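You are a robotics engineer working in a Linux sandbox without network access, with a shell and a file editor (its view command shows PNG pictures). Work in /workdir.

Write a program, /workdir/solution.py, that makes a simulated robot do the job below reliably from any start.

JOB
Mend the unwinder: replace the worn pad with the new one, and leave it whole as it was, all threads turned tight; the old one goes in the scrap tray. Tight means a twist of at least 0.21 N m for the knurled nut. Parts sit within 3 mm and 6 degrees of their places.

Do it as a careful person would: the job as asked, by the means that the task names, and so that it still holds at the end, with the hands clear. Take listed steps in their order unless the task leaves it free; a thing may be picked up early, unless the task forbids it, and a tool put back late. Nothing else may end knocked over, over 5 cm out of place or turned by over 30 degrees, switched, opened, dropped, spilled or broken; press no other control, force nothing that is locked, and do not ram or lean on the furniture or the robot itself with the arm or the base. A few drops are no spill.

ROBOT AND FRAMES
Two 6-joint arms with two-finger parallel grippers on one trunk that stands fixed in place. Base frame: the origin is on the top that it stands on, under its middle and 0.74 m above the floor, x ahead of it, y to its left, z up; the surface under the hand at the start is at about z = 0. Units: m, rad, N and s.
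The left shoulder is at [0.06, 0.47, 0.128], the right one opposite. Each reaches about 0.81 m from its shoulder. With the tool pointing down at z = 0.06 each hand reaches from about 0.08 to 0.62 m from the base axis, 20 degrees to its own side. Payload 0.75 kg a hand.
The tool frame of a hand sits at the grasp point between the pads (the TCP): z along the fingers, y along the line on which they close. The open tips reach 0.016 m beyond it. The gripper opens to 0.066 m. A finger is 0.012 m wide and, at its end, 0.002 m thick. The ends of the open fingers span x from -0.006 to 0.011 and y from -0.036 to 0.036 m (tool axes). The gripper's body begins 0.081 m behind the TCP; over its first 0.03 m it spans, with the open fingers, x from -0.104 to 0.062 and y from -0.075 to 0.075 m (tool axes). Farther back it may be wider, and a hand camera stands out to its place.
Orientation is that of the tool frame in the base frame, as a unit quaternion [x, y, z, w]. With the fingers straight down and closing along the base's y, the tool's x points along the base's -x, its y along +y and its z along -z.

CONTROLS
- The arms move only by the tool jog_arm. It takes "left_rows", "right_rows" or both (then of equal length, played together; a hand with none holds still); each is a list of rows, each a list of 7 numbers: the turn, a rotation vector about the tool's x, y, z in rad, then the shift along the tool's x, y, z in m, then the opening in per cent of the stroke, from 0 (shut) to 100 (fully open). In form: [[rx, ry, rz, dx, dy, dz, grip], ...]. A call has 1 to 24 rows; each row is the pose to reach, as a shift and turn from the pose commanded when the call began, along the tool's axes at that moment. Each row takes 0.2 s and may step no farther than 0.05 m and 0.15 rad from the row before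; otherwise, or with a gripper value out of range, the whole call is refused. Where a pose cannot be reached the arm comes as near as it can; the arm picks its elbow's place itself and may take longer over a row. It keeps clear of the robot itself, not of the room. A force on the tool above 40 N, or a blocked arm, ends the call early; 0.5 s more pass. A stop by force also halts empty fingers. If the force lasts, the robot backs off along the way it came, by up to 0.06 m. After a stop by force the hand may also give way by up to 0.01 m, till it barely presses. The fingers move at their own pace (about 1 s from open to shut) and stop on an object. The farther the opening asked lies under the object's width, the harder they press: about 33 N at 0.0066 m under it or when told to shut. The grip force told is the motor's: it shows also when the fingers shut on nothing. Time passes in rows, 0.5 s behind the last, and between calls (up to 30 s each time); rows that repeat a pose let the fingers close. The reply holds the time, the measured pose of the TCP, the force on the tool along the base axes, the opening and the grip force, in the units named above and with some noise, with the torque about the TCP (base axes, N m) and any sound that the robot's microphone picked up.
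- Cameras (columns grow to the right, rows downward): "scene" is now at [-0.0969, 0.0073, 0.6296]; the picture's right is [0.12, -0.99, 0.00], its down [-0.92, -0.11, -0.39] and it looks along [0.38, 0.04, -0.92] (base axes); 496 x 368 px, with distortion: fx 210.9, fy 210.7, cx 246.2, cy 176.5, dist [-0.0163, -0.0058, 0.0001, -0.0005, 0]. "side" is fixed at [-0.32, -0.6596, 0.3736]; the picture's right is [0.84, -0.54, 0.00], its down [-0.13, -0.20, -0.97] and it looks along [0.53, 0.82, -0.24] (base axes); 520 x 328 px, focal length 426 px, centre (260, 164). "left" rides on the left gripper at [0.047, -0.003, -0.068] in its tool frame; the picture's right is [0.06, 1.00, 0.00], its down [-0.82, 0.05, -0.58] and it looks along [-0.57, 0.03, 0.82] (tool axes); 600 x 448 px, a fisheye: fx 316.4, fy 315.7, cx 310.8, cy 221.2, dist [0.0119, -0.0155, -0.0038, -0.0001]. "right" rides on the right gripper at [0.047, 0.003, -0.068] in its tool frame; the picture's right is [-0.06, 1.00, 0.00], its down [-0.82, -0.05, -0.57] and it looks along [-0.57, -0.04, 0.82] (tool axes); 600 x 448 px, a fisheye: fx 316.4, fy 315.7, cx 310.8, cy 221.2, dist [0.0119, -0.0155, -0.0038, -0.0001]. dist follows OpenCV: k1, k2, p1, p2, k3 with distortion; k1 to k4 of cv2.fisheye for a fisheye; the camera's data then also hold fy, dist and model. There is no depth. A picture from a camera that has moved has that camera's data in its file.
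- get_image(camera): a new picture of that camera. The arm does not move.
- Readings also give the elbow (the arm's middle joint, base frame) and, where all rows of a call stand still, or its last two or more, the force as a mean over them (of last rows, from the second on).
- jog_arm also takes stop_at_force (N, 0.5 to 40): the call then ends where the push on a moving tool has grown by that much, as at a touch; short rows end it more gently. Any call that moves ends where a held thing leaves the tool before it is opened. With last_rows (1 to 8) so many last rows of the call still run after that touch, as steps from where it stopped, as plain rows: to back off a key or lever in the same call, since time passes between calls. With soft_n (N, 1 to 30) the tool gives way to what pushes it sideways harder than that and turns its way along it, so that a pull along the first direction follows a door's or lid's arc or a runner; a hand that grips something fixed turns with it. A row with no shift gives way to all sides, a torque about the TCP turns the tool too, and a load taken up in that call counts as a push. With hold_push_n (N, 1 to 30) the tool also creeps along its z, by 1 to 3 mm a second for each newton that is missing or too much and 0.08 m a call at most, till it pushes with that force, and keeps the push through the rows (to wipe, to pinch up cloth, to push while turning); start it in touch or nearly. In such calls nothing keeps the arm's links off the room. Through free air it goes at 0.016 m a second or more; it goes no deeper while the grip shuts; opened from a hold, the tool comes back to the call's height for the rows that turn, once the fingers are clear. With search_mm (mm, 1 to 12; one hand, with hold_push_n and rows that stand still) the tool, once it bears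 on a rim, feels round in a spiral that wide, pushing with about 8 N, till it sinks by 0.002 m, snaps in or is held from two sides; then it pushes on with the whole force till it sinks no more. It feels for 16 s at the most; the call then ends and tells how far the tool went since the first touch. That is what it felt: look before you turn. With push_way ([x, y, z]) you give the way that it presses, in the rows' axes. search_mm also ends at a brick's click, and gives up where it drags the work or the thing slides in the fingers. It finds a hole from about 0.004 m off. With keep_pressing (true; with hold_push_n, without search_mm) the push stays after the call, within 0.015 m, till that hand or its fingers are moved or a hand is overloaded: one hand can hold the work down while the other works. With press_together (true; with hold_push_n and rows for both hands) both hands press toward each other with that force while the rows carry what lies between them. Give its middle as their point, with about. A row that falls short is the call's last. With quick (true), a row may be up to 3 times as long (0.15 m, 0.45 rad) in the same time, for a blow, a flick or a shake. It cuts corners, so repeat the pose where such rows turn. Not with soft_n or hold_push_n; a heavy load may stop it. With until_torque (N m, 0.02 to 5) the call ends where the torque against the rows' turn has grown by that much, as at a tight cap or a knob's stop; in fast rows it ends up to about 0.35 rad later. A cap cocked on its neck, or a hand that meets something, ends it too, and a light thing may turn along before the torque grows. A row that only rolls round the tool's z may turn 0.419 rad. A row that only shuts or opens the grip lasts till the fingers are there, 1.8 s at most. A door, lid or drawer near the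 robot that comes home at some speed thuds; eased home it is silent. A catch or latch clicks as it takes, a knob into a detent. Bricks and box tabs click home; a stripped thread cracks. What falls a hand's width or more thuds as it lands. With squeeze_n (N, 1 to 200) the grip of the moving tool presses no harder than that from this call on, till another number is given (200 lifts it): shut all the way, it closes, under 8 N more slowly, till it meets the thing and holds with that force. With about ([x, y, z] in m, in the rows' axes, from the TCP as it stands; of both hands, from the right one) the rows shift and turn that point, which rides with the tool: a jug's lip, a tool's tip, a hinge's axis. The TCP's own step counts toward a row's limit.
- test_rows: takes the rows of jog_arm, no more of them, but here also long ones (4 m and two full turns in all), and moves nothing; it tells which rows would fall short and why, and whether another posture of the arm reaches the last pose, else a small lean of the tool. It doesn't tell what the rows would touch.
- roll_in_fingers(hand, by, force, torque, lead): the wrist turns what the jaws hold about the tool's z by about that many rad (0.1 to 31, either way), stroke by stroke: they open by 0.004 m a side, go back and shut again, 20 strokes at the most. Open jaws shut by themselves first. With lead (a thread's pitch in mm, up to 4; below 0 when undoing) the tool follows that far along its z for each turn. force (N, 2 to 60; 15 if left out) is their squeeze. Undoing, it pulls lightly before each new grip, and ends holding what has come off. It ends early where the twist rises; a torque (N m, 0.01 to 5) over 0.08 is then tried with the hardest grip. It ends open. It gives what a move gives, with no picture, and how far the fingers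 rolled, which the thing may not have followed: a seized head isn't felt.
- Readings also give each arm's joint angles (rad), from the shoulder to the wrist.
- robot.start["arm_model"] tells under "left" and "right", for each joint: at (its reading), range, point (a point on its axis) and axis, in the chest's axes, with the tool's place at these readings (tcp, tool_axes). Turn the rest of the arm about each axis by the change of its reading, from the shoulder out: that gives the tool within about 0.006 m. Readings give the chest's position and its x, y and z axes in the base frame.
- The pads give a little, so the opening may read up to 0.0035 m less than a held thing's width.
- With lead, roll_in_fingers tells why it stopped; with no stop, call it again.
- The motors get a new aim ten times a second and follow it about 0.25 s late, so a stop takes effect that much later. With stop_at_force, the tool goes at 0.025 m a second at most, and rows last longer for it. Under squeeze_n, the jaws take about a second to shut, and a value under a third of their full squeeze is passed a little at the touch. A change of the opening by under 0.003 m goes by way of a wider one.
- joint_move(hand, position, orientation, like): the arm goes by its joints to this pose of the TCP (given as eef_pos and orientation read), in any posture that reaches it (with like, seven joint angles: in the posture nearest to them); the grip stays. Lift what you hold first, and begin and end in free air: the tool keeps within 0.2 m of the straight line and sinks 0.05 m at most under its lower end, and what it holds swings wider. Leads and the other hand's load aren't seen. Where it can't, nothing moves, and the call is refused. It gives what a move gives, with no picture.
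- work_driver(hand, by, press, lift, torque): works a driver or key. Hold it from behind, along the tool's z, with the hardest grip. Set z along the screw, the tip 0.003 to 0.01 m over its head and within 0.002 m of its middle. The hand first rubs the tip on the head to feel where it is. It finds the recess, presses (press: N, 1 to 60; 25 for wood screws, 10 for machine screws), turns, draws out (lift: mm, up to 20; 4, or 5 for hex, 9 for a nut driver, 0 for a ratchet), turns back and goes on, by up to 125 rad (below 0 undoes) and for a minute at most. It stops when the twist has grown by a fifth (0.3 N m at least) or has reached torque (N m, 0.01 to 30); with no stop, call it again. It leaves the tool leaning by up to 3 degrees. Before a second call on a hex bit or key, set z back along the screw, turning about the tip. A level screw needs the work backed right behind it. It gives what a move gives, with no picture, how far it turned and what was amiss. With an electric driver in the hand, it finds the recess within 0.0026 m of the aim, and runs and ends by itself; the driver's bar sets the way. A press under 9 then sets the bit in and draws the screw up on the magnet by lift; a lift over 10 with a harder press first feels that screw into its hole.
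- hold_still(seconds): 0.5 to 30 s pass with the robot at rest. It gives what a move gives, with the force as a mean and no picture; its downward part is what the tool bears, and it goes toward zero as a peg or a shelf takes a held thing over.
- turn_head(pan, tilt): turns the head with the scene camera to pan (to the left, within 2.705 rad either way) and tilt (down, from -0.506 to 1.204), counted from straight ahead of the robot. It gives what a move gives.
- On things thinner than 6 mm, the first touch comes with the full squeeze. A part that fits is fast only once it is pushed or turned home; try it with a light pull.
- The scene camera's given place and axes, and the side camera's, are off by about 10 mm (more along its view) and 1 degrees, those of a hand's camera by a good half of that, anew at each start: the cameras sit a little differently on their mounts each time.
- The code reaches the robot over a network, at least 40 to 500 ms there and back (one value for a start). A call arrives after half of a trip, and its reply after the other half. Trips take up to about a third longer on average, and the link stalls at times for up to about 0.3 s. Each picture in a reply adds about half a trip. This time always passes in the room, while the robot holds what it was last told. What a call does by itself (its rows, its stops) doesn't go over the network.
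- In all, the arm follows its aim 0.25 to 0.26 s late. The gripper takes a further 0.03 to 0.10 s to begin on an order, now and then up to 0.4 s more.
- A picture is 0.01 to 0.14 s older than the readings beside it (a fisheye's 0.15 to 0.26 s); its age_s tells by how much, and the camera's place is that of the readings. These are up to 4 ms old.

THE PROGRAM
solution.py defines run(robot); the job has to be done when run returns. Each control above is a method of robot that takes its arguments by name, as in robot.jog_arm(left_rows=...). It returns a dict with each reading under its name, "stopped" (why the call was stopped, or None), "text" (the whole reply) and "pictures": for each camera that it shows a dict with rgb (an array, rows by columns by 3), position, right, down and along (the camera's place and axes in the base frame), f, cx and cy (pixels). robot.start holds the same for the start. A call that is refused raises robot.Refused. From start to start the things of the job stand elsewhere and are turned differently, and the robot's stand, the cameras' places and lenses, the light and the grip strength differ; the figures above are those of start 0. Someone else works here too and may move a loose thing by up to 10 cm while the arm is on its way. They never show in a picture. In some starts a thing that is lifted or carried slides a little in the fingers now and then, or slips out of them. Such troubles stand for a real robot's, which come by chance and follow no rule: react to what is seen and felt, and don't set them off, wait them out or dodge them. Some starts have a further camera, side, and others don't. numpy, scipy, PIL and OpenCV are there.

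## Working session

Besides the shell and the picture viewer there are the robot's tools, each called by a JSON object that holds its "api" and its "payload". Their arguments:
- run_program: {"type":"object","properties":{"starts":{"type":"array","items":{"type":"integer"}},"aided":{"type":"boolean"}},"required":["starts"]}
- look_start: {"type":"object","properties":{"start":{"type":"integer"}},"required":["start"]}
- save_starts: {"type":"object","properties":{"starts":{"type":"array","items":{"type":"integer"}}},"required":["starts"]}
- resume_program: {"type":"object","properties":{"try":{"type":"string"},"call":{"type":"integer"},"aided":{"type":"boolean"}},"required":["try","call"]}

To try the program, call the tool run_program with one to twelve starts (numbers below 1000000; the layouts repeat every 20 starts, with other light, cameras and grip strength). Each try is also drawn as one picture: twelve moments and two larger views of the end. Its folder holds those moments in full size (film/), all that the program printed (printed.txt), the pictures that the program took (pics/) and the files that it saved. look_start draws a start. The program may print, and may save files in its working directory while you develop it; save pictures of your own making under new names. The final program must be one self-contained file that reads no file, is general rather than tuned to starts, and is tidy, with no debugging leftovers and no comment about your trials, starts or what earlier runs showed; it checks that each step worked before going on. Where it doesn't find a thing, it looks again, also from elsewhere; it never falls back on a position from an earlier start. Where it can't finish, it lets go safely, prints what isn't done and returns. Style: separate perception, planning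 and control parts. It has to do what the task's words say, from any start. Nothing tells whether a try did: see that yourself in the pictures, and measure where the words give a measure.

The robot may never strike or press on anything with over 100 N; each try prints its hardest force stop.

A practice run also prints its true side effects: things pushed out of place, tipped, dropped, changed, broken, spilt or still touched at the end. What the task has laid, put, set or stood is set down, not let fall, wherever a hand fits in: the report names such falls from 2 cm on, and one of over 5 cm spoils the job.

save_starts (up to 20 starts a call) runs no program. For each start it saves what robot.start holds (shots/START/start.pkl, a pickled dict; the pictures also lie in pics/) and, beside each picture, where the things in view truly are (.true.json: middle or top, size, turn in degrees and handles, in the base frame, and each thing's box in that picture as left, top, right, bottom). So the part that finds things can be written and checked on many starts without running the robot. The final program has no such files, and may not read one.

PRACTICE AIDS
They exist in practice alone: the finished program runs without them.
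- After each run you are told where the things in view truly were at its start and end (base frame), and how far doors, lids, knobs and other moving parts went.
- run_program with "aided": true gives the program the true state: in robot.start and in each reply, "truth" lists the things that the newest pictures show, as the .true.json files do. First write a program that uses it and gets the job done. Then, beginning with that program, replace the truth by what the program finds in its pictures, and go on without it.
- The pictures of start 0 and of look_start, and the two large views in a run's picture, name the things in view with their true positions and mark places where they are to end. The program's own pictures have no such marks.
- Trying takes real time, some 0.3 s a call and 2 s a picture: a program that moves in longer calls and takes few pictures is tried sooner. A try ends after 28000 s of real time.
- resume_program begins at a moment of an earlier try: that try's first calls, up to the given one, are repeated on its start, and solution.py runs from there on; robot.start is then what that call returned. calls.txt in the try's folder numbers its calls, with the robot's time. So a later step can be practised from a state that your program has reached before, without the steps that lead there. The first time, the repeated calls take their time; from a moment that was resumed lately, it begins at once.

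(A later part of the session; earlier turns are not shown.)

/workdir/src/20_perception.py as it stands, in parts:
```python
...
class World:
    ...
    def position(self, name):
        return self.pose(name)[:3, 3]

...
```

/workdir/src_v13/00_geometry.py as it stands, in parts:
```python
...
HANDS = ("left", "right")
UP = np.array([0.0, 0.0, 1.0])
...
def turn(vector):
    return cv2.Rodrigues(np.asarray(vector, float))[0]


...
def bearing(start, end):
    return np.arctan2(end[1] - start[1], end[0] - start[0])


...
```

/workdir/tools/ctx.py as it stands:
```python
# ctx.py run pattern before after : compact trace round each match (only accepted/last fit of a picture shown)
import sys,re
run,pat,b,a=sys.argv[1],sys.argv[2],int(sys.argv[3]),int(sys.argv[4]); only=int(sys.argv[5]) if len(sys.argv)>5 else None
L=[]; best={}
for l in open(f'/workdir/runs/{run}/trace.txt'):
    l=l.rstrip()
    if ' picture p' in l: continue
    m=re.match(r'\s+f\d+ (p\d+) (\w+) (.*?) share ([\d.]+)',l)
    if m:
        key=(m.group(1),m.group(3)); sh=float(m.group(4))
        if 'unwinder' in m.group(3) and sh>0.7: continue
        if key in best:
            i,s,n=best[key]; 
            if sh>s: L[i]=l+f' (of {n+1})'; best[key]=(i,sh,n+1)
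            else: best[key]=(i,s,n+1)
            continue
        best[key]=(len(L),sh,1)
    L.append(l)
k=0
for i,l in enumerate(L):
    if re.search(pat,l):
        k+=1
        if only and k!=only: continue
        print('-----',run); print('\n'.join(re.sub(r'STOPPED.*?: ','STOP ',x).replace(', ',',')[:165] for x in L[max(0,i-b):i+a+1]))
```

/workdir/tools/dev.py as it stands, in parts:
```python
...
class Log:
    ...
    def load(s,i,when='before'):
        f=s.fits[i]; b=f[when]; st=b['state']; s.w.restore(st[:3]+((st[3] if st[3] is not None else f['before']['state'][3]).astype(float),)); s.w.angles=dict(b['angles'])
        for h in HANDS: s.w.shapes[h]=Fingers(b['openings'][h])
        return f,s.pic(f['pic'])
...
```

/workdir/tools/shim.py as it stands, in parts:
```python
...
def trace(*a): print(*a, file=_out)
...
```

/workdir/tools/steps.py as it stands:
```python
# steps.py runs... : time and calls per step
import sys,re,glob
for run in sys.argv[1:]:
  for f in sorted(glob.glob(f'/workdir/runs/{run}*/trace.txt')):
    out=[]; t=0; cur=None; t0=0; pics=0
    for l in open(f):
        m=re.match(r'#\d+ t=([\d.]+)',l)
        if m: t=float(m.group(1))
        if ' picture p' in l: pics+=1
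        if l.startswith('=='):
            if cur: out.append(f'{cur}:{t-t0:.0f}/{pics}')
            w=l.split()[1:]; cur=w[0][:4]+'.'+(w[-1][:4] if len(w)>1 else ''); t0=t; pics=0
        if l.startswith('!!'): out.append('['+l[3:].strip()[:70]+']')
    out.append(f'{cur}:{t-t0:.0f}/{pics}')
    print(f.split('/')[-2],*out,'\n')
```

{"api": "run_program", "payload": {"starts": [8,16,20,5,3,11], "aided": true}}

```text
start 8: the program ran to its end; ended at 1172 s after 596 calls; force stops 0; side effects: none; picture: runs/015_start8/film.png
truly, at the start (base frame, m): new pad middle [0.081, 0.166, 0.005], turned -27.0 degrees; spool platter middle [0.14, -0.05, 0.055], turned -90.0 degrees; sticker roll middle [0.14, -0.05, 0.06], turned -90.0 degrees; top flange middle [0.14, -0.05, 0.089], turned -90.0 degrees; spacer sleeve middle [0.14, -0.05, 0.108], turned -90.0 degrees; knurled nut middle [0.14, -0.05, 0.125], turned -90.0 degrees; pad tray top [0.19, -0.32, 0.004], turned -90.0 degrees; scrap tray middle [0.19, -0.32, 0.013], turned -90.0 degrees
truly, at the end (base frame, m): new pad middle [0.14, -0.05, 0.031], turned -6.0 degrees; spool platter middle [0.14, -0.049, 0.055], turned -92.0 degrees; sticker roll middle [0.14, -0.048, 0.06], turned -89.0 degrees; top flange middle [0.14, -0.05, 0.089], turned -90.0 degrees; spacer sleeve middle [0.14, -0.05, 0.108], turned -91.0 degrees; knurled nut middle [0.14, -0.05, 0.125], turned -178.0 degrees; worn pad middle [0.201, -0.323, 0.009], turned 158.0 degrees; pad tray top [0.191, -0.319, 0.004], turned -90.0 degrees; scrap tray middle [0.191, -0.319, 0.013], turned -90.0 degrees
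The nut is tight, at about 0.36 N m.
The unwinder is mended, and the worn pad is in the scrap tray.

start 16: the program ran to its end; ended at 901 s after 589 calls; force stops 0; side effects: none; picture: runs/015_start16/film.png
truly, at the start (base frame, m): new pad middle [0.175, 0.139, 0.005], turned -52.0 degrees; spool platter middle [0.34, 0.05, 0.055], turned -90.0 degrees; sticker roll middle [0.34, 0.05, 0.06], turned -90.0 degrees; top flange middle [0.34, 0.05, 0.089], turned -90.0 degrees; spacer sleeve middle [0.34, 0.05, 0.108], turned -90.0 degrees; knurled nut middle [0.34, 0.05, 0.125], turned -90.0 degrees; pad tray top [0.39, -0.22, 0.004], turned -90.0 degrees; unwinder leaflet middle [0.516, 0.123, 0.133], turned -94.0 degrees; scrap tray middle [0.39, -0.22, 0.013], turned -90.0 degrees
truly, at the end (base frame, m): new pad middle [0.34, 0.05, 0.031], turned -67.0 degrees; spool platter middle [0.34, 0.051, 0.055], turned -91.0 degrees; sticker roll middle [0.34, 0.051, 0.06], turned -90.0 degrees; top flange middle [0.341, 0.05, 0.089], turned -90.0 degrees; spacer sleeve middle [0.34, 0.05, 0.108], turned -90.0 degrees; knurled nut middle [0.34, 0.05, 0.125], turned -40.0 degrees; worn pad middle [0.389, -0.219, 0.009], turned -151.0 degrees; pad tray top [0.39, -0.22, 0.004], turned -90.0 degrees; scrap tray middle [0.39, -0.22, 0.013], turned -90.0 degrees
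Trying again: the platter does not go on the spindle.
The nut is tight, at about 0.36 N m.
The unwinder is mended, and the worn pad is in the scrap tray.

start 20: the program ran to its end; ended at 910 s after 562 calls; force stops 0; side effects: none; picture: runs/015_start20/film.png
truly, at the start (base frame, m): new pad middle [0.171, 0.25, 0.005], turned 139.0 degrees; spool platter middle [0.14, 0.05, 0.055], turned -90.0 degrees; sticker roll middle [0.14, 0.05, 0.06], turned -90.0 degrees; top flange middle [0.14, 0.05, 0.089], turned -90.0 degrees; spacer sleeve middle [0.14, 0.05, 0.108], turned -90.0 degrees; knurled nut middle [0.14, 0.05, 0.125], turned -90.0 degrees; pad tray top [0.19, -0.22, 0.004], turned -90.0 degrees; unwinder leaflet middle [0.403, 0.017, 0.133], turned -86.0 degrees; scrap tray middle [0.19, -0.22, 0.013], turned -90.0 degrees
truly, at the end (base frame, m): new pad middle [0.14, 0.05, 0.031], turned 178.0 degrees; spool platter middle [0.141, 0.05, 0.055], turned -88.0 degrees; sticker roll middle [0.14, 0.05, 0.06], turned -92.0 degrees; top flange middle [0.14, 0.05, 0.089], turned -82.0 degrees; spacer sleeve middle [0.14, 0.051, 0.108], turned -91.0 degrees; knurled nut middle [0.14, 0.05, 0.125], turned 24.0 degrees; worn pad middle [0.191, -0.22, 0.009], turned -170.0 degrees; pad tray top [0.19, -0.22, 0.004], turned -90.0 degrees; scrap tray middle [0.19, -0.22, 0.013], turned -90.0 degrees
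The nut is tight, at about 0.39 N m.
The unwinder is mended, and the worn pad is in the scrap tray.

start 5: the program ran to its end; ended at 1667 s after 1029 calls; force stops 0; side effects: none; picture: runs/015_start5/film.png
truly, at the start (base frame, m): new pad middle [0.13, 0.196, 0.005], turned -162.0 degrees; spool platter middle [0.24, 0.05, 0.055], turned -90.0 degrees; sticker roll middle [0.24, 0.05, 0.06], turned -90.0 degrees; top flange middle [0.24, 0.05, 0.089], turned -90.0 degrees; spacer sleeve middle [0.24, 0.05, 0.108], turned -90.0 degrees; knurled nut middle [0.24, 0.05, 0.125], turned -90.0 degrees; pad tray top [0.29, -0.22, 0.004], turned -90.0 degrees; unwinder leaflet middle [0.469, 0.193, 0.133], turned -72.0 degrees; scrap tray middle [0.29, -0.22, 0.013], turned -90.0 degrees
truly, at the end (base frame, m): new pad middle [0.24, 0.049, 0.031], turned -142.0 degrees; spool platter middle [0.24, 0.049, 0.055], turned -91.0 degrees; sticker roll middle [0.241, 0.049, 0.06], turned -89.0 degrees; top flange middle [0.24, 0.049, 0.089], turned -102.0 degrees; spacer sleeve middle [0.24, 0.049, 0.108], turned -90.0 degrees; knurled nut middle [0.24, 0.05, 0.125], turned 27.0 degrees; worn pad middle [0.29, -0.219, 0.009], turned -164.0 degrees; pad tray top [0.29, -0.22, 0.004], turned -90.0 degrees; scrap tray middle [0.29, -0.22, 0.013], turned -90.0 degrees; unwinder leaflet middle [0.469, 0.193, 0.133], turned -72.0 degrees
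Trying again: the flange does not go on the spindle.
Trying again: the flange does not go on the spindle.
Trying again: the flange does not go on the spindle.
Trying again: the flange does not go on the spindle.
Trying again: the flange does not go on the spindle.
Trying again: the flange lay askew in the fingers.
The nut is tight, at about 0.39 N m.
The unwinder is mended, and the worn pad is in the scrap tray.

start 3: the program ran to its end; ended at 893 s after 546 calls; force stops 0; side effects: none; picture: runs/015_start3/film.png
truly, at the start (base frame, m): new pad middle [0.069, 0.153, 0.005], turned -99.0 degrees; spool platter middle [0.14, -0.05, 0.055], turned -90.0 degrees; sticker roll middle [0.14, -0.05, 0.06], turned -90.0 degrees; top flange middle [0.14, -0.05, 0.089], turned -90.0 degrees; spacer sleeve middle [0.14, -0.05, 0.108], turned -90.0 degrees; knurled nut middle [0.14, -0.05, 0.125], turned -90.0 degrees; pad tray top [0.19, -0.32, 0.004], turned -90.0 degrees; scrap tray middle [0.19, -0.32, 0.013], turned -90.0 degrees
truly, at the end (base frame, m): new pad middle [0.14, -0.049, 0.031], turned -81.0 degrees; spool platter middle [0.14, -0.049, 0.055], turned -90.0 degrees; sticker roll middle [0.14, -0.048, 0.06], turned -88.0 degrees; top flange middle [0.141, -0.05, 0.089], turned -91.0 degrees; spacer sleeve middle [0.141, -0.05, 0.108], turned -91.0 degrees; knurled nut middle [0.14, -0.05, 0.125], turned 126.0 degrees; worn pad middle [0.195, -0.317, 0.009], turned 173.0 degrees; pad tray top [0.191, -0.319, 0.004], turned -90.0 degrees; scrap tray middle [0.191, -0.319, 0.013], turned -90.0 degrees
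The nut is tight, at about 0.37 N m.
The unwinder is mended, and the worn pad is in the scrap tray.

start 11: the program ran to its end; ended at 1385 s after 675 calls; force stops 0; side effects: none; picture: runs/015_start11/film.png
truly, at the start (base frame, m): new pad middle [0.095, 0.258, 0.005], turned 84.0 degrees; spool platter middle [0.14, 0.05, 0.055], turned -90.0 degrees; sticker roll middle [0.14, 0.05, 0.06], turned -90.0 degrees; top flange middle [0.14, 0.05, 0.089], turned -90.0 degrees; spacer sleeve middle [0.14, 0.05, 0.108], turned -90.0 degrees; knurled nut middle [0.14, 0.05, 0.125], turned -90.0 degrees; pad tray top [0.19, -0.22, 0.004], turned -90.0 degrees; unwinder leaflet middle [0.442, 0.175, 0.133], turned -96.0 degrees; scrap tray middle [0.19, -0.22, 0.013], turned -90.0 degrees
truly, at the end (base frame, m): new pad middle [0.14, 0.049, 0.031], turned 145.0 degrees; spool platter middle [0.139, 0.05, 0.055], turned -81.0 degrees; sticker roll middle [0.139, 0.049, 0.06], turned -92.0 degrees; top flange middle [0.14, 0.049, 0.089], turned -86.0 degrees; spacer sleeve middle [0.14, 0.05, 0.108], turned -71.0 degrees; knurled nut middle [0.14, 0.05, 0.125], turned 23.0 degrees; worn pad middle [0.201, -0.216, 0.009], turned -170.0 degrees; pad tray top [0.192, -0.217, 0.004], turned -90.0 degrees; scrap tray middle [0.192, -0.217, 0.013], turned -90.0 degrees; unwinder leaflet middle [0.442, 0.175, 0.133], turned -96.0 degrees
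The nut is tight, at about 0.35 N m.
The unwinder is mended, and the worn pad is in the scrap tray.
```

```bash
cd /workdir; rm -rf src_v14; cp -r src src_v14; python3 tools/steps.py 015 | sed 's/draw.unwi:[0-9/]* //g; s/park.[a-z]*:[0-9/]* //g; s/pick.unwi:[0-9/]* //g' | cut -c1-1000; python3 tools/ctx.py 015_start5 'start_on_spindle flange' 3 50 1
```

```text
015_start11 surv.:42/10 unsc.left:122/9 draw.tray:34/5 scra.pad:28/5 star.pad:21/2 pass.pad:15/4 pass.pad:4/2 slid.pad:21/7 star.plat:13/2 pass.plat:133/28 pass.plat:6/2 slid.plat:23/5 star.roll:11/2 pass.roll:32/12 slid.roll:13/3 star.flan:14/2 pass.flan:38/8 pass.flan:131/30 slid.flan:17/3 star.slee:10/2 pass.slee:18/4 pass.slee:4/2 slid.slee:12/1 star.nut:12/2 pass.nut:39/8 star.left:17/3 run_.left:146/7 tigh.left:25/2 insp.pad:14/1 

015_start16 surv.:31/10 unsc.left:100/9 draw.tray:27/5 scra.pad:20/5 star.pad:14/2 pass.pad:5/4 pass.pad:2/2 slid.pad:14/7 star.plat:11/2 [Mishap the platter does not go on the spindle] pass.plat:107/32 reco.plat:2/2 star.plat:8/2 pass.plat:15/4 pass.plat:4/2 slid.plat:17/5 star.roll:10/2 pass.roll:13/4 slid.roll:8/3 star.flan:8/2 pass.flan:11/4 pass.flan:5/2 slid.flan:12/3 star.slee:7/2 pass.slee:16/8 pass.slee:3/2 slid.slee:6/1 star.nut:7/2 pass.nut:8/4 star.left:12/3 run_.left:104/7 tigh.left:18/2 insp.pad:10/1 

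015_start20 surv.:33/10 unsc.left:102/9 draw.tray:28/5 scra.pad:22/5 star.pad:11/2 pass.pad:4/4 pass.pad:2/2 slid.pad:18/7 star.plat:10/2 pass.plat:9/4 pass.plat:25/6 slid.plat:21/5 star.roll:12/2 pass.roll:15/8 slid.roll:9/3 star.flan:12/2 pass.flan:28/8 pass.flan:5/2 slid.flan:13/3 star.slee:7/2 pass.slee:14/8 pass.slee:11/10 slid.slee:6/1 star.nut:9/2 pass.nut:10/4 star.left:13/3 run_.left:127/7 tigh.left:19/2 insp.pad:12/1 

015_start3 surv.:32/10 unsc.righ:112/9 draw.tray:22/5 scra.pad:20/5 star.pad:14/2 pass.pad:8/4 pass.pad:5/2 slid.pad:15/7 star.plat:14/2 pass.plat:8/4 pass.plat:3/2 slid.plat:16/5 star.roll:9/2 pass.roll:21/8 slid.roll:11/3 star.flan:9/2 pass.flan:11/4 pass.flan:5/2 slid.flan:16/3 star.slee:6/2 pass.slee:8/4 pass.slee:3/2 slid.slee:10/1 star.nut:8/2 pass.nut:22/8 star.righ:26/3 run_.righ:127/7 tigh.righ:30/2 insp.pad:12/1 

015_start5 surv.:32/10 unsc.left:101/9 draw.tray:24/5 scra.pad:15/5 star.pad:10/2 pass.pad:5/4 pass.pad:2/2 slid.pad:18/7 star.plat:9/2 pass.plat:13/4 pass.plat:6/2 slid.plat:24/5 star.roll:9/2 pass.roll:10/4 slid.roll:11/3 star.flan:12/2 pass.flan:9/4 [Mishap the flange does not go on the spindle] pass.flan:78/30 reco.flan:2/2 star.flan:10/2 pass.flan:8/4 [Mishap the flange does not go on the spindle] pass.flan:92/30 reco.flan:2/2 star.flan:11/2 pass.flan:22/8 [Mishap the flange does not go on the spindle] pass.flan:94/30 reco.flan:2/2 star.flan:11/2 pass.flan:15/4 [Mishap the flange does not go on the spindle] pass.flan:91/30 reco.flan:2/2 star.flan:12/2 pass.flan:57/16 [Mishap the flange does not go on the spindle] pass.flan:86/30 reco.flan:2/2 [Mishap the flange lay askew in the fingers] reco.flan:2/0 sear.flan:3/1 star.flan:12/2 pass.flan:31/8 pass.flan:75/30 slid.flan:14/3 star.slee:8/2 pass.slee:8/4 pass.slee:3/2 slid.slee:7/1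 star.nut:10/2 pass.nut:24/8 star.left:15/3 run_.left

015_start8 surv.:37/10 unsc.righ:124/9 draw.tray:33/5 scra.pad:27/5 star.pad:15/2 pass.pad:17/4 pass.pad:6/2 slid.pad:19/7 star.plat:16/2 pass.plat:14/4 pass.plat:31/6 slid.plat:22/5 star.roll:15/2 pass.roll:7/4 slid.roll:19/3 star.flan:13/2 pass.flan:29/8 pass.flan:34/10 slid.flan:16/3 star.slee:8/2 pass.slee:8/4 pass.slee:4/2 slid.slee:10/1 star.nut:12/2 pass.nut:29/8 star.righ:61/3 run_.righ:129/7 tigh.righ:37/2 insp.pad:13/1 

----- 015_start5
#349 t=546.6  left 3 at [304.5,449.0,26.7] yaw -4.8 lean 0.8 open 29.0 F [-0.1,-0.7,0.0] Mz 0.03
#350 t=548.6  left 7 at [305.7,449.7,52.6] yaw -5.0 lean 1.3 open 29.0 F [-0.5,-0.2,-1.0] Mz 0.03
    f319 p119 left flange share 0.69 moved 7.5 0.3 mid [302.5,449.9,35.9] tilt [-0.4,-0.5] true ([305.0,452.0,36.0],1) (of 3)
== start_on_spindle flange
#352 t=556.6  left 21 at [238.7,45.5,168.7] yaw -67.3 lean 0.5 open 29.0 F [-2.7,2.8,-1.5] Mz 0.06
    f328 p120 left unwinder+++ share 0.00 moved 0.0 0.0
    f331 p120 left flange share 0.61 moved 6.8 0.3 mid [237.4,49.1,151.9] tilt [0.2,-1.3] true ([238.0,50.0,154.0],1) (of 3)
    f341 p121 right flange share 0.87 moved 2.7 0.6 mid [239.1,49.8,153.8] tilt [0.0,-0.8] true ([238.0,49.0,154.0],1)
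#355 t=560.7  left 4 at [246.7,46.2,166.8] yaw -66.5 lean 1.1 open 29.0 F [0.3,0.0,-1.0] Mz -0.06
== pass_ledge flange
#356 t=562.1  left 4 at [244.2,46.9,161.6] yaw -66.7 lean 0.6 open 29.0 F [-0.2,3.6,-2.0] Mz 0.04
#357 t=563.5  left 4 at [244.1,46.2,161.7] yaw -66.8 lean 0.8 open 29.0 F [-0.2,1.6,-1.8] Mz -0.02
#358 t=564.9  left 4 at [241.7,46.0,162.0] yaw -66.8 lean 1.0 open 29.0 F [-0.8,3.4,-2.4] Mz -0.03
    f342 p122 left unwinder+++ share 0.00 moved 0.0 0.0
    f343 p122 left flange share 0.62 moved 0.0 0.1 mid [240.2,49.1,145.1] tilt [0.8,0.0] true ([239.0,49.0,144.0],1)
    f355 p123 right flange share 0.87 moved 1.0 0.1 mid [240.2,48.7,144.3] tilt [0.7,0.1] true ([239.0,48.0,145.0],1)
#361 t=569.3  left 6 at [241.9,46.1,149.4] yaw -66.8 lean 0.8 open 29.0 F [-3.2,6.9,-4.0] Mz 0.06
    f356 p124 left unwinder+++ share 0.00 moved 0.0 0.0
    f358 p124 left flange share 0.62 moved 1.0 0.0 mid [240.7,49.3,132.6] tilt [-0.2,-0.2] true ([240.0,50.0,133.0],1) (of 2)
    f369 p125 right flange share 0.87 moved 0.6 0.1 mid [240.3,49.0,132.8] tilt [-0.2,-0.1] true ([240.0,49.0,133.0],0)
== pass_ledge flange
#364 t=574.1  left 8 at [242.3,45.3,139.7] yaw -66.7 lean 1.1 open 29.0 F [0.1,-0.4,6.0] Mz 0.07
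    f370 p126 left unwinder+++ share 0.00 moved 0.0 0.0
    f371 p126 left flange share 0.61 moved 0.1 0.2 mid [241.0,48.5,122.8] tilt [-0.1,0.0] true ([240.0,49.0,123.0],1)
    f383 p127 right flange share 0.85 moved 1.0 0.3 mid [240.1,48.2,122.5] tilt [-0.0,-0.2] true ([240.0,49.0,123.0],1)
#367 t=578.5  left 5 at [241.7,45.7,145.4] yaw -66.9 lean 0.7 open 29.0 F [1.2,-1.9,-0.2] Mz 0.06
    f384 p128 left unwinder+++ share 0.00 moved 0.0 0.0
    f385 p128 left flange share 0.61 moved 0.0 0.0 mid [240.3,48.9,128.5] tilt [0.2,-0.4] true ([241.0,49.0,129.0],1)
    f397 p129 right flange share 0.85 moved 0.6 0.1 mid [240.7,48.5,128.5] tilt [0.1,-0.3] true ([241.0,49.0,129.0],1)
#370 t=582.6  left 4 at [242.2,45.0,144.8] yaw -66.9 lean 0.9 open 29.0 F [2.1,-6.1,2.1] Mz 0.0
#371 t=584.0  left 4 at [241.8,45.7,144.7] yaw -66.8 lean 0.7 open 29.0 F [-0.2,4.1,-3.1] Mz -0.07
#372 t=585.4  left 4 at [242.0,45.4,144.7] yaw -67.1 lean 0.8 open 29.0 F [2.1,-1.6,-1.5] Mz -0.05
#373 t=586.8  left 4 at [241.6,45.7,145.7] yaw -66.8 lean 0.8 open 29.0 F [-1.4,1.7,-2.1] Mz 0.02
#374 t=588.1  left 4 at [241.7,45.5,145.4] yaw -66.8 lean 0.8 open 29.0 F [-1.5,3.4,-2.6] Mz 0.04
#375 t=589.6  left 4 at [241.7,44.6,144.2] yaw -66.8 lean 1.1 open 29.0 F [0.5,-2.6,1.9] Mz 0.02
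#376 t=591.4  left 6 at [241.5,45.1,139.0] yaw -67.2 lean 1.3 open 29.0 F [-0.5,0.2,5.7] Mz 0.1
    f398 p130 left unwinder+++ share 0.00 moved 0.0 0.0
    f399 p130 left flange share 0.60 moved 0.0 0.0 mid [240.3,48.2,122.1] tilt [-0.2,0.1] true ([241.0,49.0,123.0],0)
    f411 p131 right flange share 0.84 moved 0.6 0.2 mid [240.5,48.5,122.5] tilt [-0.2,-0.1] true ([241.0,49.0,123.0],0)
#379 t=595.7  left 5 at [241.5,44.9,145.4] yaw -66.9 lean 1.2 open 29.0 F [-0.1,-0.6,-0.2] Mz -0.05
    f412 p132 left unwinder+++ share 0.00 moved 0.0 0.0
    f413 p132 left flange share 0.61 moved 0.0 0.1 mid [240.2,48.0,128.5] tilt [-0.0,-0.1] true ([240.0,49.0,128.0],0)
    f425 p133 right flange share 0.81 moved 0.4 0.0 mid [240.2,48.0,128.1] tilt [-0.0,-0.1] true ([240.0,49.0,128.0],0)
#382 t=600.6  left 6 at [241.5,44.9,139.4] yaw -66.9 lean 1.5 open 29.0 F [0.7,-2.5,8.5] Mz 0.05
    f426 p134 left unwinder+++ share 0.00 moved 0.0 0.0
    f427 p134 left flange share 0.58 moved 0.1 0.4 mid [240.2,48.0,122.4] tilt [-0.1,-0.1] true ([240.0,49.0,123.0],0)
    f439 p135 right flange share 0.82 moved 0.2 0.2 mid [240.2,48.1,122.6] tilt [-0.0,-0.2] true ([240.0,49.0,123.0],0)
#385 t=604.8  left 4 at [241.5,44.8,145.4] yaw -66.9 lean 1.4 open 29.0 F [0.1,-2.4,0.9] Mz 0.04
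    f440 p136 left unwinder+++ share 0.00 moved 0.0 0.0
    f441 p136 left flange share 0.62 moved 0.0 0.1 mid [240.2,48.0,128.6] tilt [0.0,-0.3] true ([240.0,49.0,128.0],1)
    f453 p137 right flange share 0.86 moved 0.4 0.0 mid [240.3,48.0,128.2] tilt [0.0,-0.3] true ([240.0,49.0,128.0],1)
#388 t=609.0  left 6 at [241.4,45.4,139.4] yaw -66.9 lean 1.7 open 29.0 F [-0.9,-0.2,6.3] Mz 0.1
    f454 p138 left unwinder+++ share 0.00 moved 0.0 0.0
    f455 p138 left flange share 0.57 moved 0.1 0.4 mid [240.1,48.5,122.4] tilt [0.0,-0.3] true ([240.0,49.0,123.0],1)
```

```bash
cd /workdir; grep -l "search_mm\|hold_push" exp/*.py runs/*/solution.py src*/*.py; grep -n "search_mm\|hold_push" exp/*.py | cut -c1-220; grep -h "search_mm\|hold_push" runs/*/trace.txt runs/*/printed.txt | cut -c1-420 | head -12
```

```text
(no output)
```

```bash
cd /workdir; cat > tools/ledges.py <<'E'
# ledges.py runs... : every peck: estimated offset from the axis (radial outward, tangential) and result
import sys,re; sys.path.insert(0,'/workdir/tools')
from dev import *
for run in sys.argv[1:]:
    L=Log(run); w=L.w; lines=open(f'/workdir/runs/{run}/trace.txt').read().split('\n'); out=None; last=None; rows=[]
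    for k,l in enumerate(lines):
        if l.startswith('=='):
            if out: print(run[4:],name,*out)
            out=[] if 'pass_ledge' in l else None; name=l[14:].strip(); z=None
            continue
        if out is None: continue
        m=re.match(r'\s+f(\d+) p\d+ (\w+) (.*?) share ([\d.]+).*true (.*)',l)
        if m and m.group(3)==name and not lines[k+1].startswith('    f') and not ' picture' in lines[k+1]:
            f,_=L.load(int(m.group(1)),'after'); hand=w.parents[name]
            if hand not in HANDS: continue
            d=w.position(name)-w.position('unwinder'); o=bearing(w.kinematics[hand].shoulder,w.position('unwinder')); d=turn(-o*UP)@d
            out.append(f"{d[2]*1000:.0f}({d[0]*1000:+.1f},{d[1]*1000:+.1f})")
E
python3 tools/ledges.py 015_start5 015_start11 015_start16 | awk 'NF>5' | cut -c1-330
```

```text
start5 flange 113(-0.2,+0.1) 119(-0.3,+0.7) 113(-0.3,+0.6) 119(+0.0,+0.1) 113(-0.1,+0.1) 119(+0.0,+0.2) 113(-0.3,+0.4) 118(-0.0,+0.3) 113(-0.3,+0.3) 117(+0.0,+0.1) 113(+0.0,+0.1) 118(+0.0,-0.0) 113(+0.0,+0.1) 119(+0.1,+0.2) 113(-0.1,+0.2)
start5 flange 113(-0.2,+0.4) 118(-0.1,+0.2) 113(-0.3,+0.3) 118(+0.2,-0.1) 113(-0.1,-0.0) 119(-0.1,+0.3) 113(-0.0,+0.2) 119(-0.1,+0.7) 113(-0.1,+0.1) 119(+0.3,-0.1) 113(-0.0,+0.1) 120(+0.1,+0.2) 113(-0.0,+0.1) 118(-0.0,+0.5) 113(-0.0,+0.4)
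start5 flange 135(-0.3,-0.0) 129(+1.3,-1.7) 136(+0.1,+0.8) 125(-0.6,+0.2)
start5 flange 113(-0.1,-0.2) 120(+0.0,+0.2) 113(+0.1,-0.3) 118(-0.0,-0.2) 113(-0.1,-0.4) 120(+0.0,+0.2) 113(-0.2,+0.4) 119(-0.1,+0.1) 113(+0.1,-0.6) 119(+0.2,+0.1) 113(-0.0,-0.1) 120(+0.1,+0.0) 113(-0.1,+0.5) 120(-0.1,-0.2) 113(-0.0,-0.1)
start5 flange 113(-0.3,-0.3) 119(-0.1,-0.1) 113(-0.1,-0.0) 119(+0.1,+0.0) 113(-0.1,+0.3) 119(+0.1,+0.0) 113(-0.0,+0.0) 119(+0.1,+0.1) 113(-0.2,-0.2) 120(+0.1,-0.3) 113(-0.2,-0.0) 120(+0.0,+0.1) 113(-0.0,-0.1) 119(+0.1,+0.2) 113(+0.1,-0.1)
start5 flange 135(+0.7,-0.2) 129(+1.1,-0.3) 135(-0.6,-0.2) 127(-0.5,+0.5) 136(-0.2,-0.3) 129(+1.9,+0.1) 136(-1.7,+0.7) 123(-0.5,+0.2)
start5 flange 113(-0.3,-0.1) 120(-0.3,+0.2) 113(-0.2,-0.1) 119(+0.1,+0.3) 113(+0.1,-0.3) 119(+0.1,+0.3) 113(+0.1,+0.1) 119(+0.1,+0.1) 113(+0.1,+0.4) 119(-0.3,-0.3) 113(-0.1,+0.4) 118(-0.0,+0.2) 113(+0.2,+0.3) 118(+0.0,+0.1) 113(+0.3,-0.2)
start5 flange 135(+0.5,-1.0) 129(+0.4,-1.3) 135(-0.1,+1.3) 122(-0.5,+0.7)
start5 flange 113(-0.4,+0.0) 117(-0.4,-0.0) 113(-0.2,+0.0) 118(-0.2,-0.0) 113(-0.2,+0.3) 118(-0.1,+0.3) 113(-0.3,-0.0) 118(+0.1,-0.0) 113(+0.0,-0.4) 118(-0.2,+0.5) 113(-0.0,+0.5) 118(-0.2,-0.4) 113(-0.1,-0.4) 118(+0.1,-0.1) 107(+0.0,-0.2)
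start5 nut 133(-1.5,+0.8) 129(+1.4,+1.8) 135(-0.6,-1.1) 124(-0.1,-0.2)
start11 platter 134(+0.2,+0.9) 128(-0.1,+0.4) 134(+0.1,+1.1) 128(-1.4,+0.0) 133(-0.7,+1.1) 128(+1.0,+1.4) 135(+0.7,+0.1) 128(+0.8,+0.2) 135(-0.7,+0.1) 129(+1.3,-0.6) 135(-2.2,+0.2) 129(+1.3,+1.2) 136(-1.4,+0.7) 123(-1.0,-0.6)
start11 roll 80(-0.4,-0.6) 74(+0.9,-0.5) 80(+0.5,-0.7) 74(+2.5,-1.7) 80(-0.5,+0.6) 68(+0.8,-0.1)
start11 flange 135(-0.3,+1.6) 129(+1.7,+1.6) 136(+0.3,-0.8) 124(-0.2,+1.4)
start11 flange 114(-0.1,+0.7) 119(-0.7,+0.2) 113(-0.5,+1.1) 118(-0.3,+0.6) 113(-1.1,+1.2) 118(-1.0,+0.5) 114(+0.9,+0.5) 120(-0.3,-0.1) 114(+0.8,+0.5) 119(+0.3,-0.3) 114(+0.8,+0.5) 119(-0.0,-0.5) 114(+0.8,+0.4) 120(+0.8,+0.3) 109(-0.9,+0.3)
start11 nut 135(+0.9,+0.4) 130(+1.0,+1.7) 136(+0.1,+0.1) 124(+0.1,+0.3)
start16 platter 135(-1.5,-3.2) 129(+0.8,-1.9) 136(+0.3,+1.5) 130(+1.3,+2.3) 134(-1.2,-0.1) 129(+1.0,+1.1) 135(-1.0,-0.3) 130(-0.0,+0.6) 134(-2.0,-0.3) 130(-0.0,+0.1) 134(-0.9,-0.7) 129(-1.1,-0.5) 136(+0.2,+1.3) 130(-0.7,-0.1) 134(-0.3,+0.1) 130(+0.2,+0.0)
start16 sleeve 134(-0.3,-0.4) 128(+2.0,+1.6) 134(-1.2,+0.5) 123(+0.2,-0.3)
```

```bash
cd /workdir; sed -n '362,370p' runs/015_start5/calls.txt | cut -c1-200; grep -n "pass_ledge platter" -A14 runs/015_start16/trace.txt | grep '#' | cut -c1-150 | head -12; cat > solution.py <<'E'
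import numpy as np
def show(r,tag):
    t={x['name']:x for x in r.get('truth',[])}
    print(tag,r['t'],np.round(np.array(r['left_eef_pos'])*1000,1),r['left_wrist_force'],r['left_opening'],r['stopped'],[(k,t[k]['centre'],t[k]['tilt']) for k in ('top flange','spool platter') if k in t])
    known = ('left_', 'right_', 'chest', 'head', 't:', 'right joints', 'left joints', 'stopped', 'stops so far')
    print('   ',[l for l in r['text'].split('\n') if not l.startswith(known)])
def run(robot):
    show(robot.start,'start')
    g=100*0.019/0.066
    r=robot.jog_arm(left_rows=[[0,0,0,0,0,0,g]]*3,hold_push_n=4,search_mm=3); show(r,'search')
    r=robot.get_image(camera='right'); t={x['name']:x for x in r.get('truth',[])}; print([(k,t[k]['centre'],t[k]['tilt']) for k in ('top flange','spool platter') if k in t])
E
```

```text
362 569.3 s get_image
363 571.8 s get_image
364 574.1 s jog_arm
365 574.2 s get_image
366 576.8 s get_image
367 578.5 s jog_arm
368 578.6 s get_image
369 581.1 s get_image
370 582.6 s jog_arm
527-#263 t=416.5  left 4 at [348.2, 40.0, 177.5] yaw -56.1 lean 0.4 open 22.4 F [-1.8, 3.0, -3.5] Mz -0.1
528-#264 t=417.9  left 4 at [349.5, 41.0, 176.6] yaw -55.9 lean 0.8 open 22.4 F [-4.4, 7.2, -5.2] Mz 0.02
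529-#265 picture p92 left
870-#350 t=533.1  left 4 at [350.9, 42.0, 180.1] yaw -55.9 lean 0.5 open 22.4 F [1.4, -2.6, 0.2] Mz 0.01
871-#351 t=534.5  left 4 at [350.3, 42.9, 175.6] yaw -55.8 lean 0.1 open 22.4 F [1.3, -2.5, -2.0] Mz 0.02
872-#352 picture p128 left
912-#363 t=551.2  left 8 at [350.9, 41.1, 151.9] yaw -55.5 lean 1.1 open 22.4 F [-0.2, -1.1, 1.0] Mz 0.12
913-#364 picture p132 left
```

{"api": "resume_program", "payload": {"try": "015_start5", "call": 364, "aided": true}}

```text
start 5: the program ran to its end; ended at 585 s after 2 calls; force stops 0; side effects: unwinder cover is still touched; picture: runs/016_start5/film.png
truly, at the start (base frame, m): new pad middle [0.13, 0.196, 0.005], turned -162.0 degrees; spool platter middle [0.24, 0.05, 0.055], turned -90.0 degrees; sticker roll middle [0.24, 0.05, 0.06], turned -90.0 degrees; top flange middle [0.24, 0.05, 0.089], turned -90.0 degrees; spacer sleeve middle [0.24, 0.05, 0.108], turned -90.0 degrees; knurled nut middle [0.24, 0.05, 0.125], turned -90.0 degrees; pad tray top [0.29, -0.22, 0.004], turned -90.0 degrees; unwinder leaflet middle [0.469, 0.193, 0.133], turned -72.0 degrees; scrap tray middle [0.29, -0.22, 0.013], turned -90.0 degrees
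truly, at the end (base frame, m): new pad middle [0.24, 0.049, 0.031], turned -142.0 degrees; spool platter middle [0.24, 0.049, 0.055], turned -90.0 degrees; sticker roll middle [0.241, 0.049, 0.06], turned -89.0 degrees; top flange middle [0.239, 0.05, 0.09], turned -90.0 degrees; spacer sleeve middle [0.253, 0.259, 0.009], turned -71.0 degrees; knurled nut middle [0.288, 0.199, 0.009], turned 74.0 degrees; pad tray top [0.29, -0.22, 0.004], turned -90.0 degrees; scrap tray middle [0.29, -0.22, 0.013], turned -90.0 degrees; unwinder leaflet middle [0.469, 0.193, 0.133], turned -72.0 degrees
start 574.1 [242.7  45.1 138.2] [0.0, -1.4, 6.9] 0.0286 None [('top flange', [0.24, 0.049, 0.123], 1), ('spool platter', [0.24, 0.049, 0.055], 0)]
    []
search 585.4 [241.9  46.3 105. ] [0.7, -2.4, 2.3] 0.0286 stopped in row 3 (left hand): it sank and bears again, or is held from two sides; the commanded pose is now the measured one [('top flange', [0.239, 0.05, 0.09], 0), ('spool platter', [0.24, 0.049, 0.055], 0)]
    ['the left tool went since the first touch: [-0.0007, 0.0011, -0.0334]']
[('top flange', [0.239, 0.05, 0.09], 0), ('spool platter', [0.24, 0.049, 0.055], 0)]
```

```bash
cd /workdir; ls runs | tail -3; python3 tools/ctx.py 015_start16 'pass_ledge platter' 0 22 1 | cut -c1-150; cat solution.py | tail -8
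```

```text
015_start5
015_start8
016_start5
----- 015_start16
== pass_ledge platter
#263 t=416.5  left 4 at [348.2,40.0,177.5] yaw -56.1 lean 0.4 open 22.4 F [-1.8,3.0,-3.5] Mz -0.1
#264 t=417.9  left 4 at [349.5,41.0,176.6] yaw -55.9 lean 0.8 open 22.4 F [-4.4,7.2,-5.2] Mz 0.02
    f245 p92 left platter share 0.74 moved 6.9 0.1 mid [344.8,44.7,153.8] tilt [-0.2,-0.8] true ([339.0,50.0,154.0],1) (of 3)
    f255 p93 right platter share 0.50 moved 0.0 0.0 mid [344.8,44.7,153.9] tilt [-0.1,-0.8] true ([339.0,49.0,154.0],1)
#267 t=421.7  left 4 at [350.2,41.2,177.4] yaw -55.9 lean 1.1 open 22.4 F [-1.8,1.5,-2.9] Mz 0.03
#268 t=423.1  left 4 at [350.1,41.3,178.0] yaw -55.9 lean 1.1 open 22.4 F [-4.5,5.8,-4.4] Mz 0.06
#269 t=424.4  left 4 at [350.4,40.2,177.4] yaw -55.8 lean 1.0 open 22.4 F [2.9,-3.9,0.3] Mz 0.07
#270 t=425.8  left 4 at [349.6,42.0,173.7] yaw -55.8 lean 1.1 open 22.4 F [1.8,-2.3,-1.8] Mz 0.04
#271 t=427.1  left 4 at [350.0,40.7,174.7] yaw -55.8 lean 1.0 open 22.4 F [-1.1,1.0,-1.3] Mz 0.05
#272 t=428.9  left 6 at [350.3,40.3,171.1] yaw -56.0 lean 1.2 open 22.4 F [3.6,-6.2,5.4] Mz -0.03
    f259 p94 left platter share 0.72 moved 6.9 0.2 mid [347.2,44.0,148.4] tilt [-0.2,0.9] true ([342.0,49.0,149.0],1) (of 3)
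    f269 p95 right platter share 0.37 moved 0.0 0.0 mid [347.2,44.0,148.5] tilt [-0.1,0.9] true ([342.0,48.0,149.0],1)
#275 t=432.6  left 4 at [353.4,43.6,177.8] yaw -55.5 lean 0.6 open 22.4 F [-0.8,3.0,-3.0] Mz -0.02
#276 t=434.0  left 4 at [349.9,41.9,175.7] yaw -55.9 lean 0.7 open 22.4 F [-5.0,9.2,-5.7] Mz -0.03
#277 t=435.4  left 4 at [352.3,42.4,177.4] yaw -55.7 lean 0.6 open 22.4 F [-6.1,9.7,-4.2] Mz 0.02
    f273 p96 left platter share 0.68 moved 7.0 0.0 mid [349.7,46.2,155.0] tilt [-0.0,0.3] true ([345.0,51.0,156.0],1) (of 3)
    f283 p97 right platter share 0.46 moved 0.0 0.0 mid [349.7,46.2,155.0] tilt [-0.0,0.3] true ([345.0,51.0,156.0],1)
#280 t=439.2  left 4 at [351.1,41.3,178.6] yaw -55.9 lean 0.9 open 22.4 F [0.8,-0.7,0.0] Mz -0.02
#281 t=440.5  left 4 at [350.9,43.4,173.8] yaw -55.7 lean 0.2 open 22.4 F [-5.7,7.7,-6.3] Mz -0.03
#282 t=441.9  left 4 at [351.1,41.7,176.5] yaw -55.9 lean 0.7 open 22.4 F [-6.5,8.8,-4.2] Mz 0.01
#283 t=443.3  left 4 at [351.6,41.0,177.1] yaw -55.9 lean 1.0 open 22.4 F [1.1,-1.6,-0.4] Mz -0.05
#284 t=444.6  left 4 at [352.0,41.7,177.0] yaw -55.6 lean 0.7 open 22.4 F [-8.1,11.9,-5.8] Mz 0.02
    print(tag,r['t'],np.round(np.array(r['left_eef_pos'])*1000,1),r['left_wrist_force'],r['left_opening'],r['stopped'],[(k,t[k]['centre'],t[k]['tilt']) for k in ('top flange','spool platter') if k in t])
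    known = ('left_', 'right_', 'chest', 'head', 't:', 'right joints', 'left joints', 'stopped', 'stops so far')
    print('   ',[l for l in r['text'].split('\n') if not l.startswith(known)])
def run(robot):
    show(robot.start,'start')
    g=100*0.019/0.066
    r=robot.jog_arm(left_rows=[[0,0,0,0,0,0,g]]*3,hold_push_n=4,search_mm=3); show(r,'search')
    r=robot.get_image(camera='right'); t={x['name']:x for x in r.get('truth',[])}; print([(k,t[k]['centre'],t[k]['tilt']) for k in ('top flange','spool platter') if k in t])
```

```bash
cd /workdir; cat > solution.py <<'E'
import numpy as np
def show(r,tag):
    t={x['name']:x for x in r.get('truth',[])}
    print(tag,r['t'],np.round(np.array(r['left_eef_pos'])*1000,1),np.round(r['left_orientation'],3),r['left_wrist_force'],r['left_opening'],r['stopped'],[(k,t[k]['centre'],t[k]['tilt']) for k in ('new pad','spool platter') if k in t])
    known = ('left_', 'right_', 'chest', 'head', 't:', 'right joints', 'left joints', 'stopped', 'stops so far')
    print('   ',[l for l in r['text'].split('\n') if not l.startswith(known)])
def run(robot):
    show(robot.start,'start')
    g=100*0.014/0.066
    for i in range(3):
        r=robot.jog_arm(left_rows=[[0,0,0,0,0,0,g]]*3,hold_push_n=4,search_mm=4); show(r,'search')
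        r=robot.get_image(camera='right'); t={x['name']:x for x in r.get('truth',[])}; print([(k,t[k]['centre'],t[k]['tilt']) for k in ('new pad','spool platter') if k in t])
E
```

```text
(no output)
```

{"api": "resume_program", "payload": {"try": "015_start16", "call": 272, "aided": true}}

```text
start 16: the program ran to its end; ended at 466 s after 6 calls; force stops 0; side effects: unwinder platter is still touched; picture: runs/017_start16/film.png
truly, at the start (base frame, m): new pad middle [0.175, 0.139, 0.005], turned -52.0 degrees; spool platter middle [0.34, 0.05, 0.055], turned -90.0 degrees; sticker roll middle [0.34, 0.05, 0.06], turned -90.0 degrees; top flange middle [0.34, 0.05, 0.089], turned -90.0 degrees; spacer sleeve middle [0.34, 0.05, 0.108], turned -90.0 degrees; knurled nut middle [0.34, 0.05, 0.125], turned -90.0 degrees; pad tray top [0.39, -0.22, 0.004], turned -90.0 degrees; unwinder leaflet middle [0.516, 0.123, 0.133], turned -94.0 degrees; scrap tray middle [0.39, -0.22, 0.013], turned -90.0 degrees
truly, at the end (base frame, m): new pad middle [0.34, 0.05, 0.031], turned -65.0 degrees; spool platter middle [0.339, 0.05, 0.055], turned -89.0 degrees; sticker roll middle [0.184, 0.271, 0.02], turned -91.0 degrees; top flange middle [0.338, 0.32, 0.01], turned -63.0 degrees; spacer sleeve middle [0.267, 0.249, 0.009], turned -80.0 degrees; knurled nut middle [0.324, 0.213, 0.009], turned 60.0 degrees; worn pad middle [0.389, -0.219, 0.009], turned -151.0 degrees; pad tray top [0.39, -0.22, 0.004], turned -90.0 degrees; unwinder leaflet middle [0.516, 0.123, 0.133], turned -94.0 degrees; scrap tray middle [0.39, -0.22, 0.013], turned -90.0 degrees
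start 428.9 [353.3  55.2 170.8] [ 0.468  0.883  0.031 -0.003] [3.8, -6.0, 5.6] 0.0222 None [('new pad', [0.34, 0.049, 0.031], 0), ('spool platter', [0.342, 0.049, 0.149], 1)]
    []
search 435.8 [350.3  58.4 152.1] [0.469 0.883 0.023 0.01 ] [-2.8, 3.1, -4.5] 0.0222 stopped in row 3 (left hand): it sank and bears again, or is held from two sides; the commanded pose is now the measured one [('new pad', [0.34, 0.049, 0.031], 0), ('spool platter', [0.339, 0.051, 0.131], 1)]
    ['the left tool went since the first touch: [-0.0031, 0.0031, -0.018]']
[('new pad', [0.34, 0.049, 0.031], 0), ('spool platter', [0.339, 0.051, 0.131], 1)]
search 448.5 [350.7  57.7  77.6] [0.473 0.881 0.021 0.012] [-1.9, 1.2, 0.4] 0.0222 None [('new pad', [0.34, 0.049, 0.031], 0), ('spool platter', [0.34, 0.05, 0.056], 1)]
    []
[('new pad', [0.34, 0.049, 0.031], 0), ('spool platter', [0.34, 0.05, 0.056], 1)]
search 465.9 [349.8  58.3  75.9] [0.458 0.888 0.019 0.026] [6.0, -2.5, 3.4] 0.0222 None [('new pad', [0.34, 0.05, 0.031], 1), ('spool platter', [0.339, 0.05, 0.055], 1)]
    ['the left tool went since the first touch: [-0.0013, 0.0003, -0.0003]']
[('new pad', [0.34, 0.05, 0.031], 1), ('spool platter', [0.339, 0.05, 0.055], 1)]
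```

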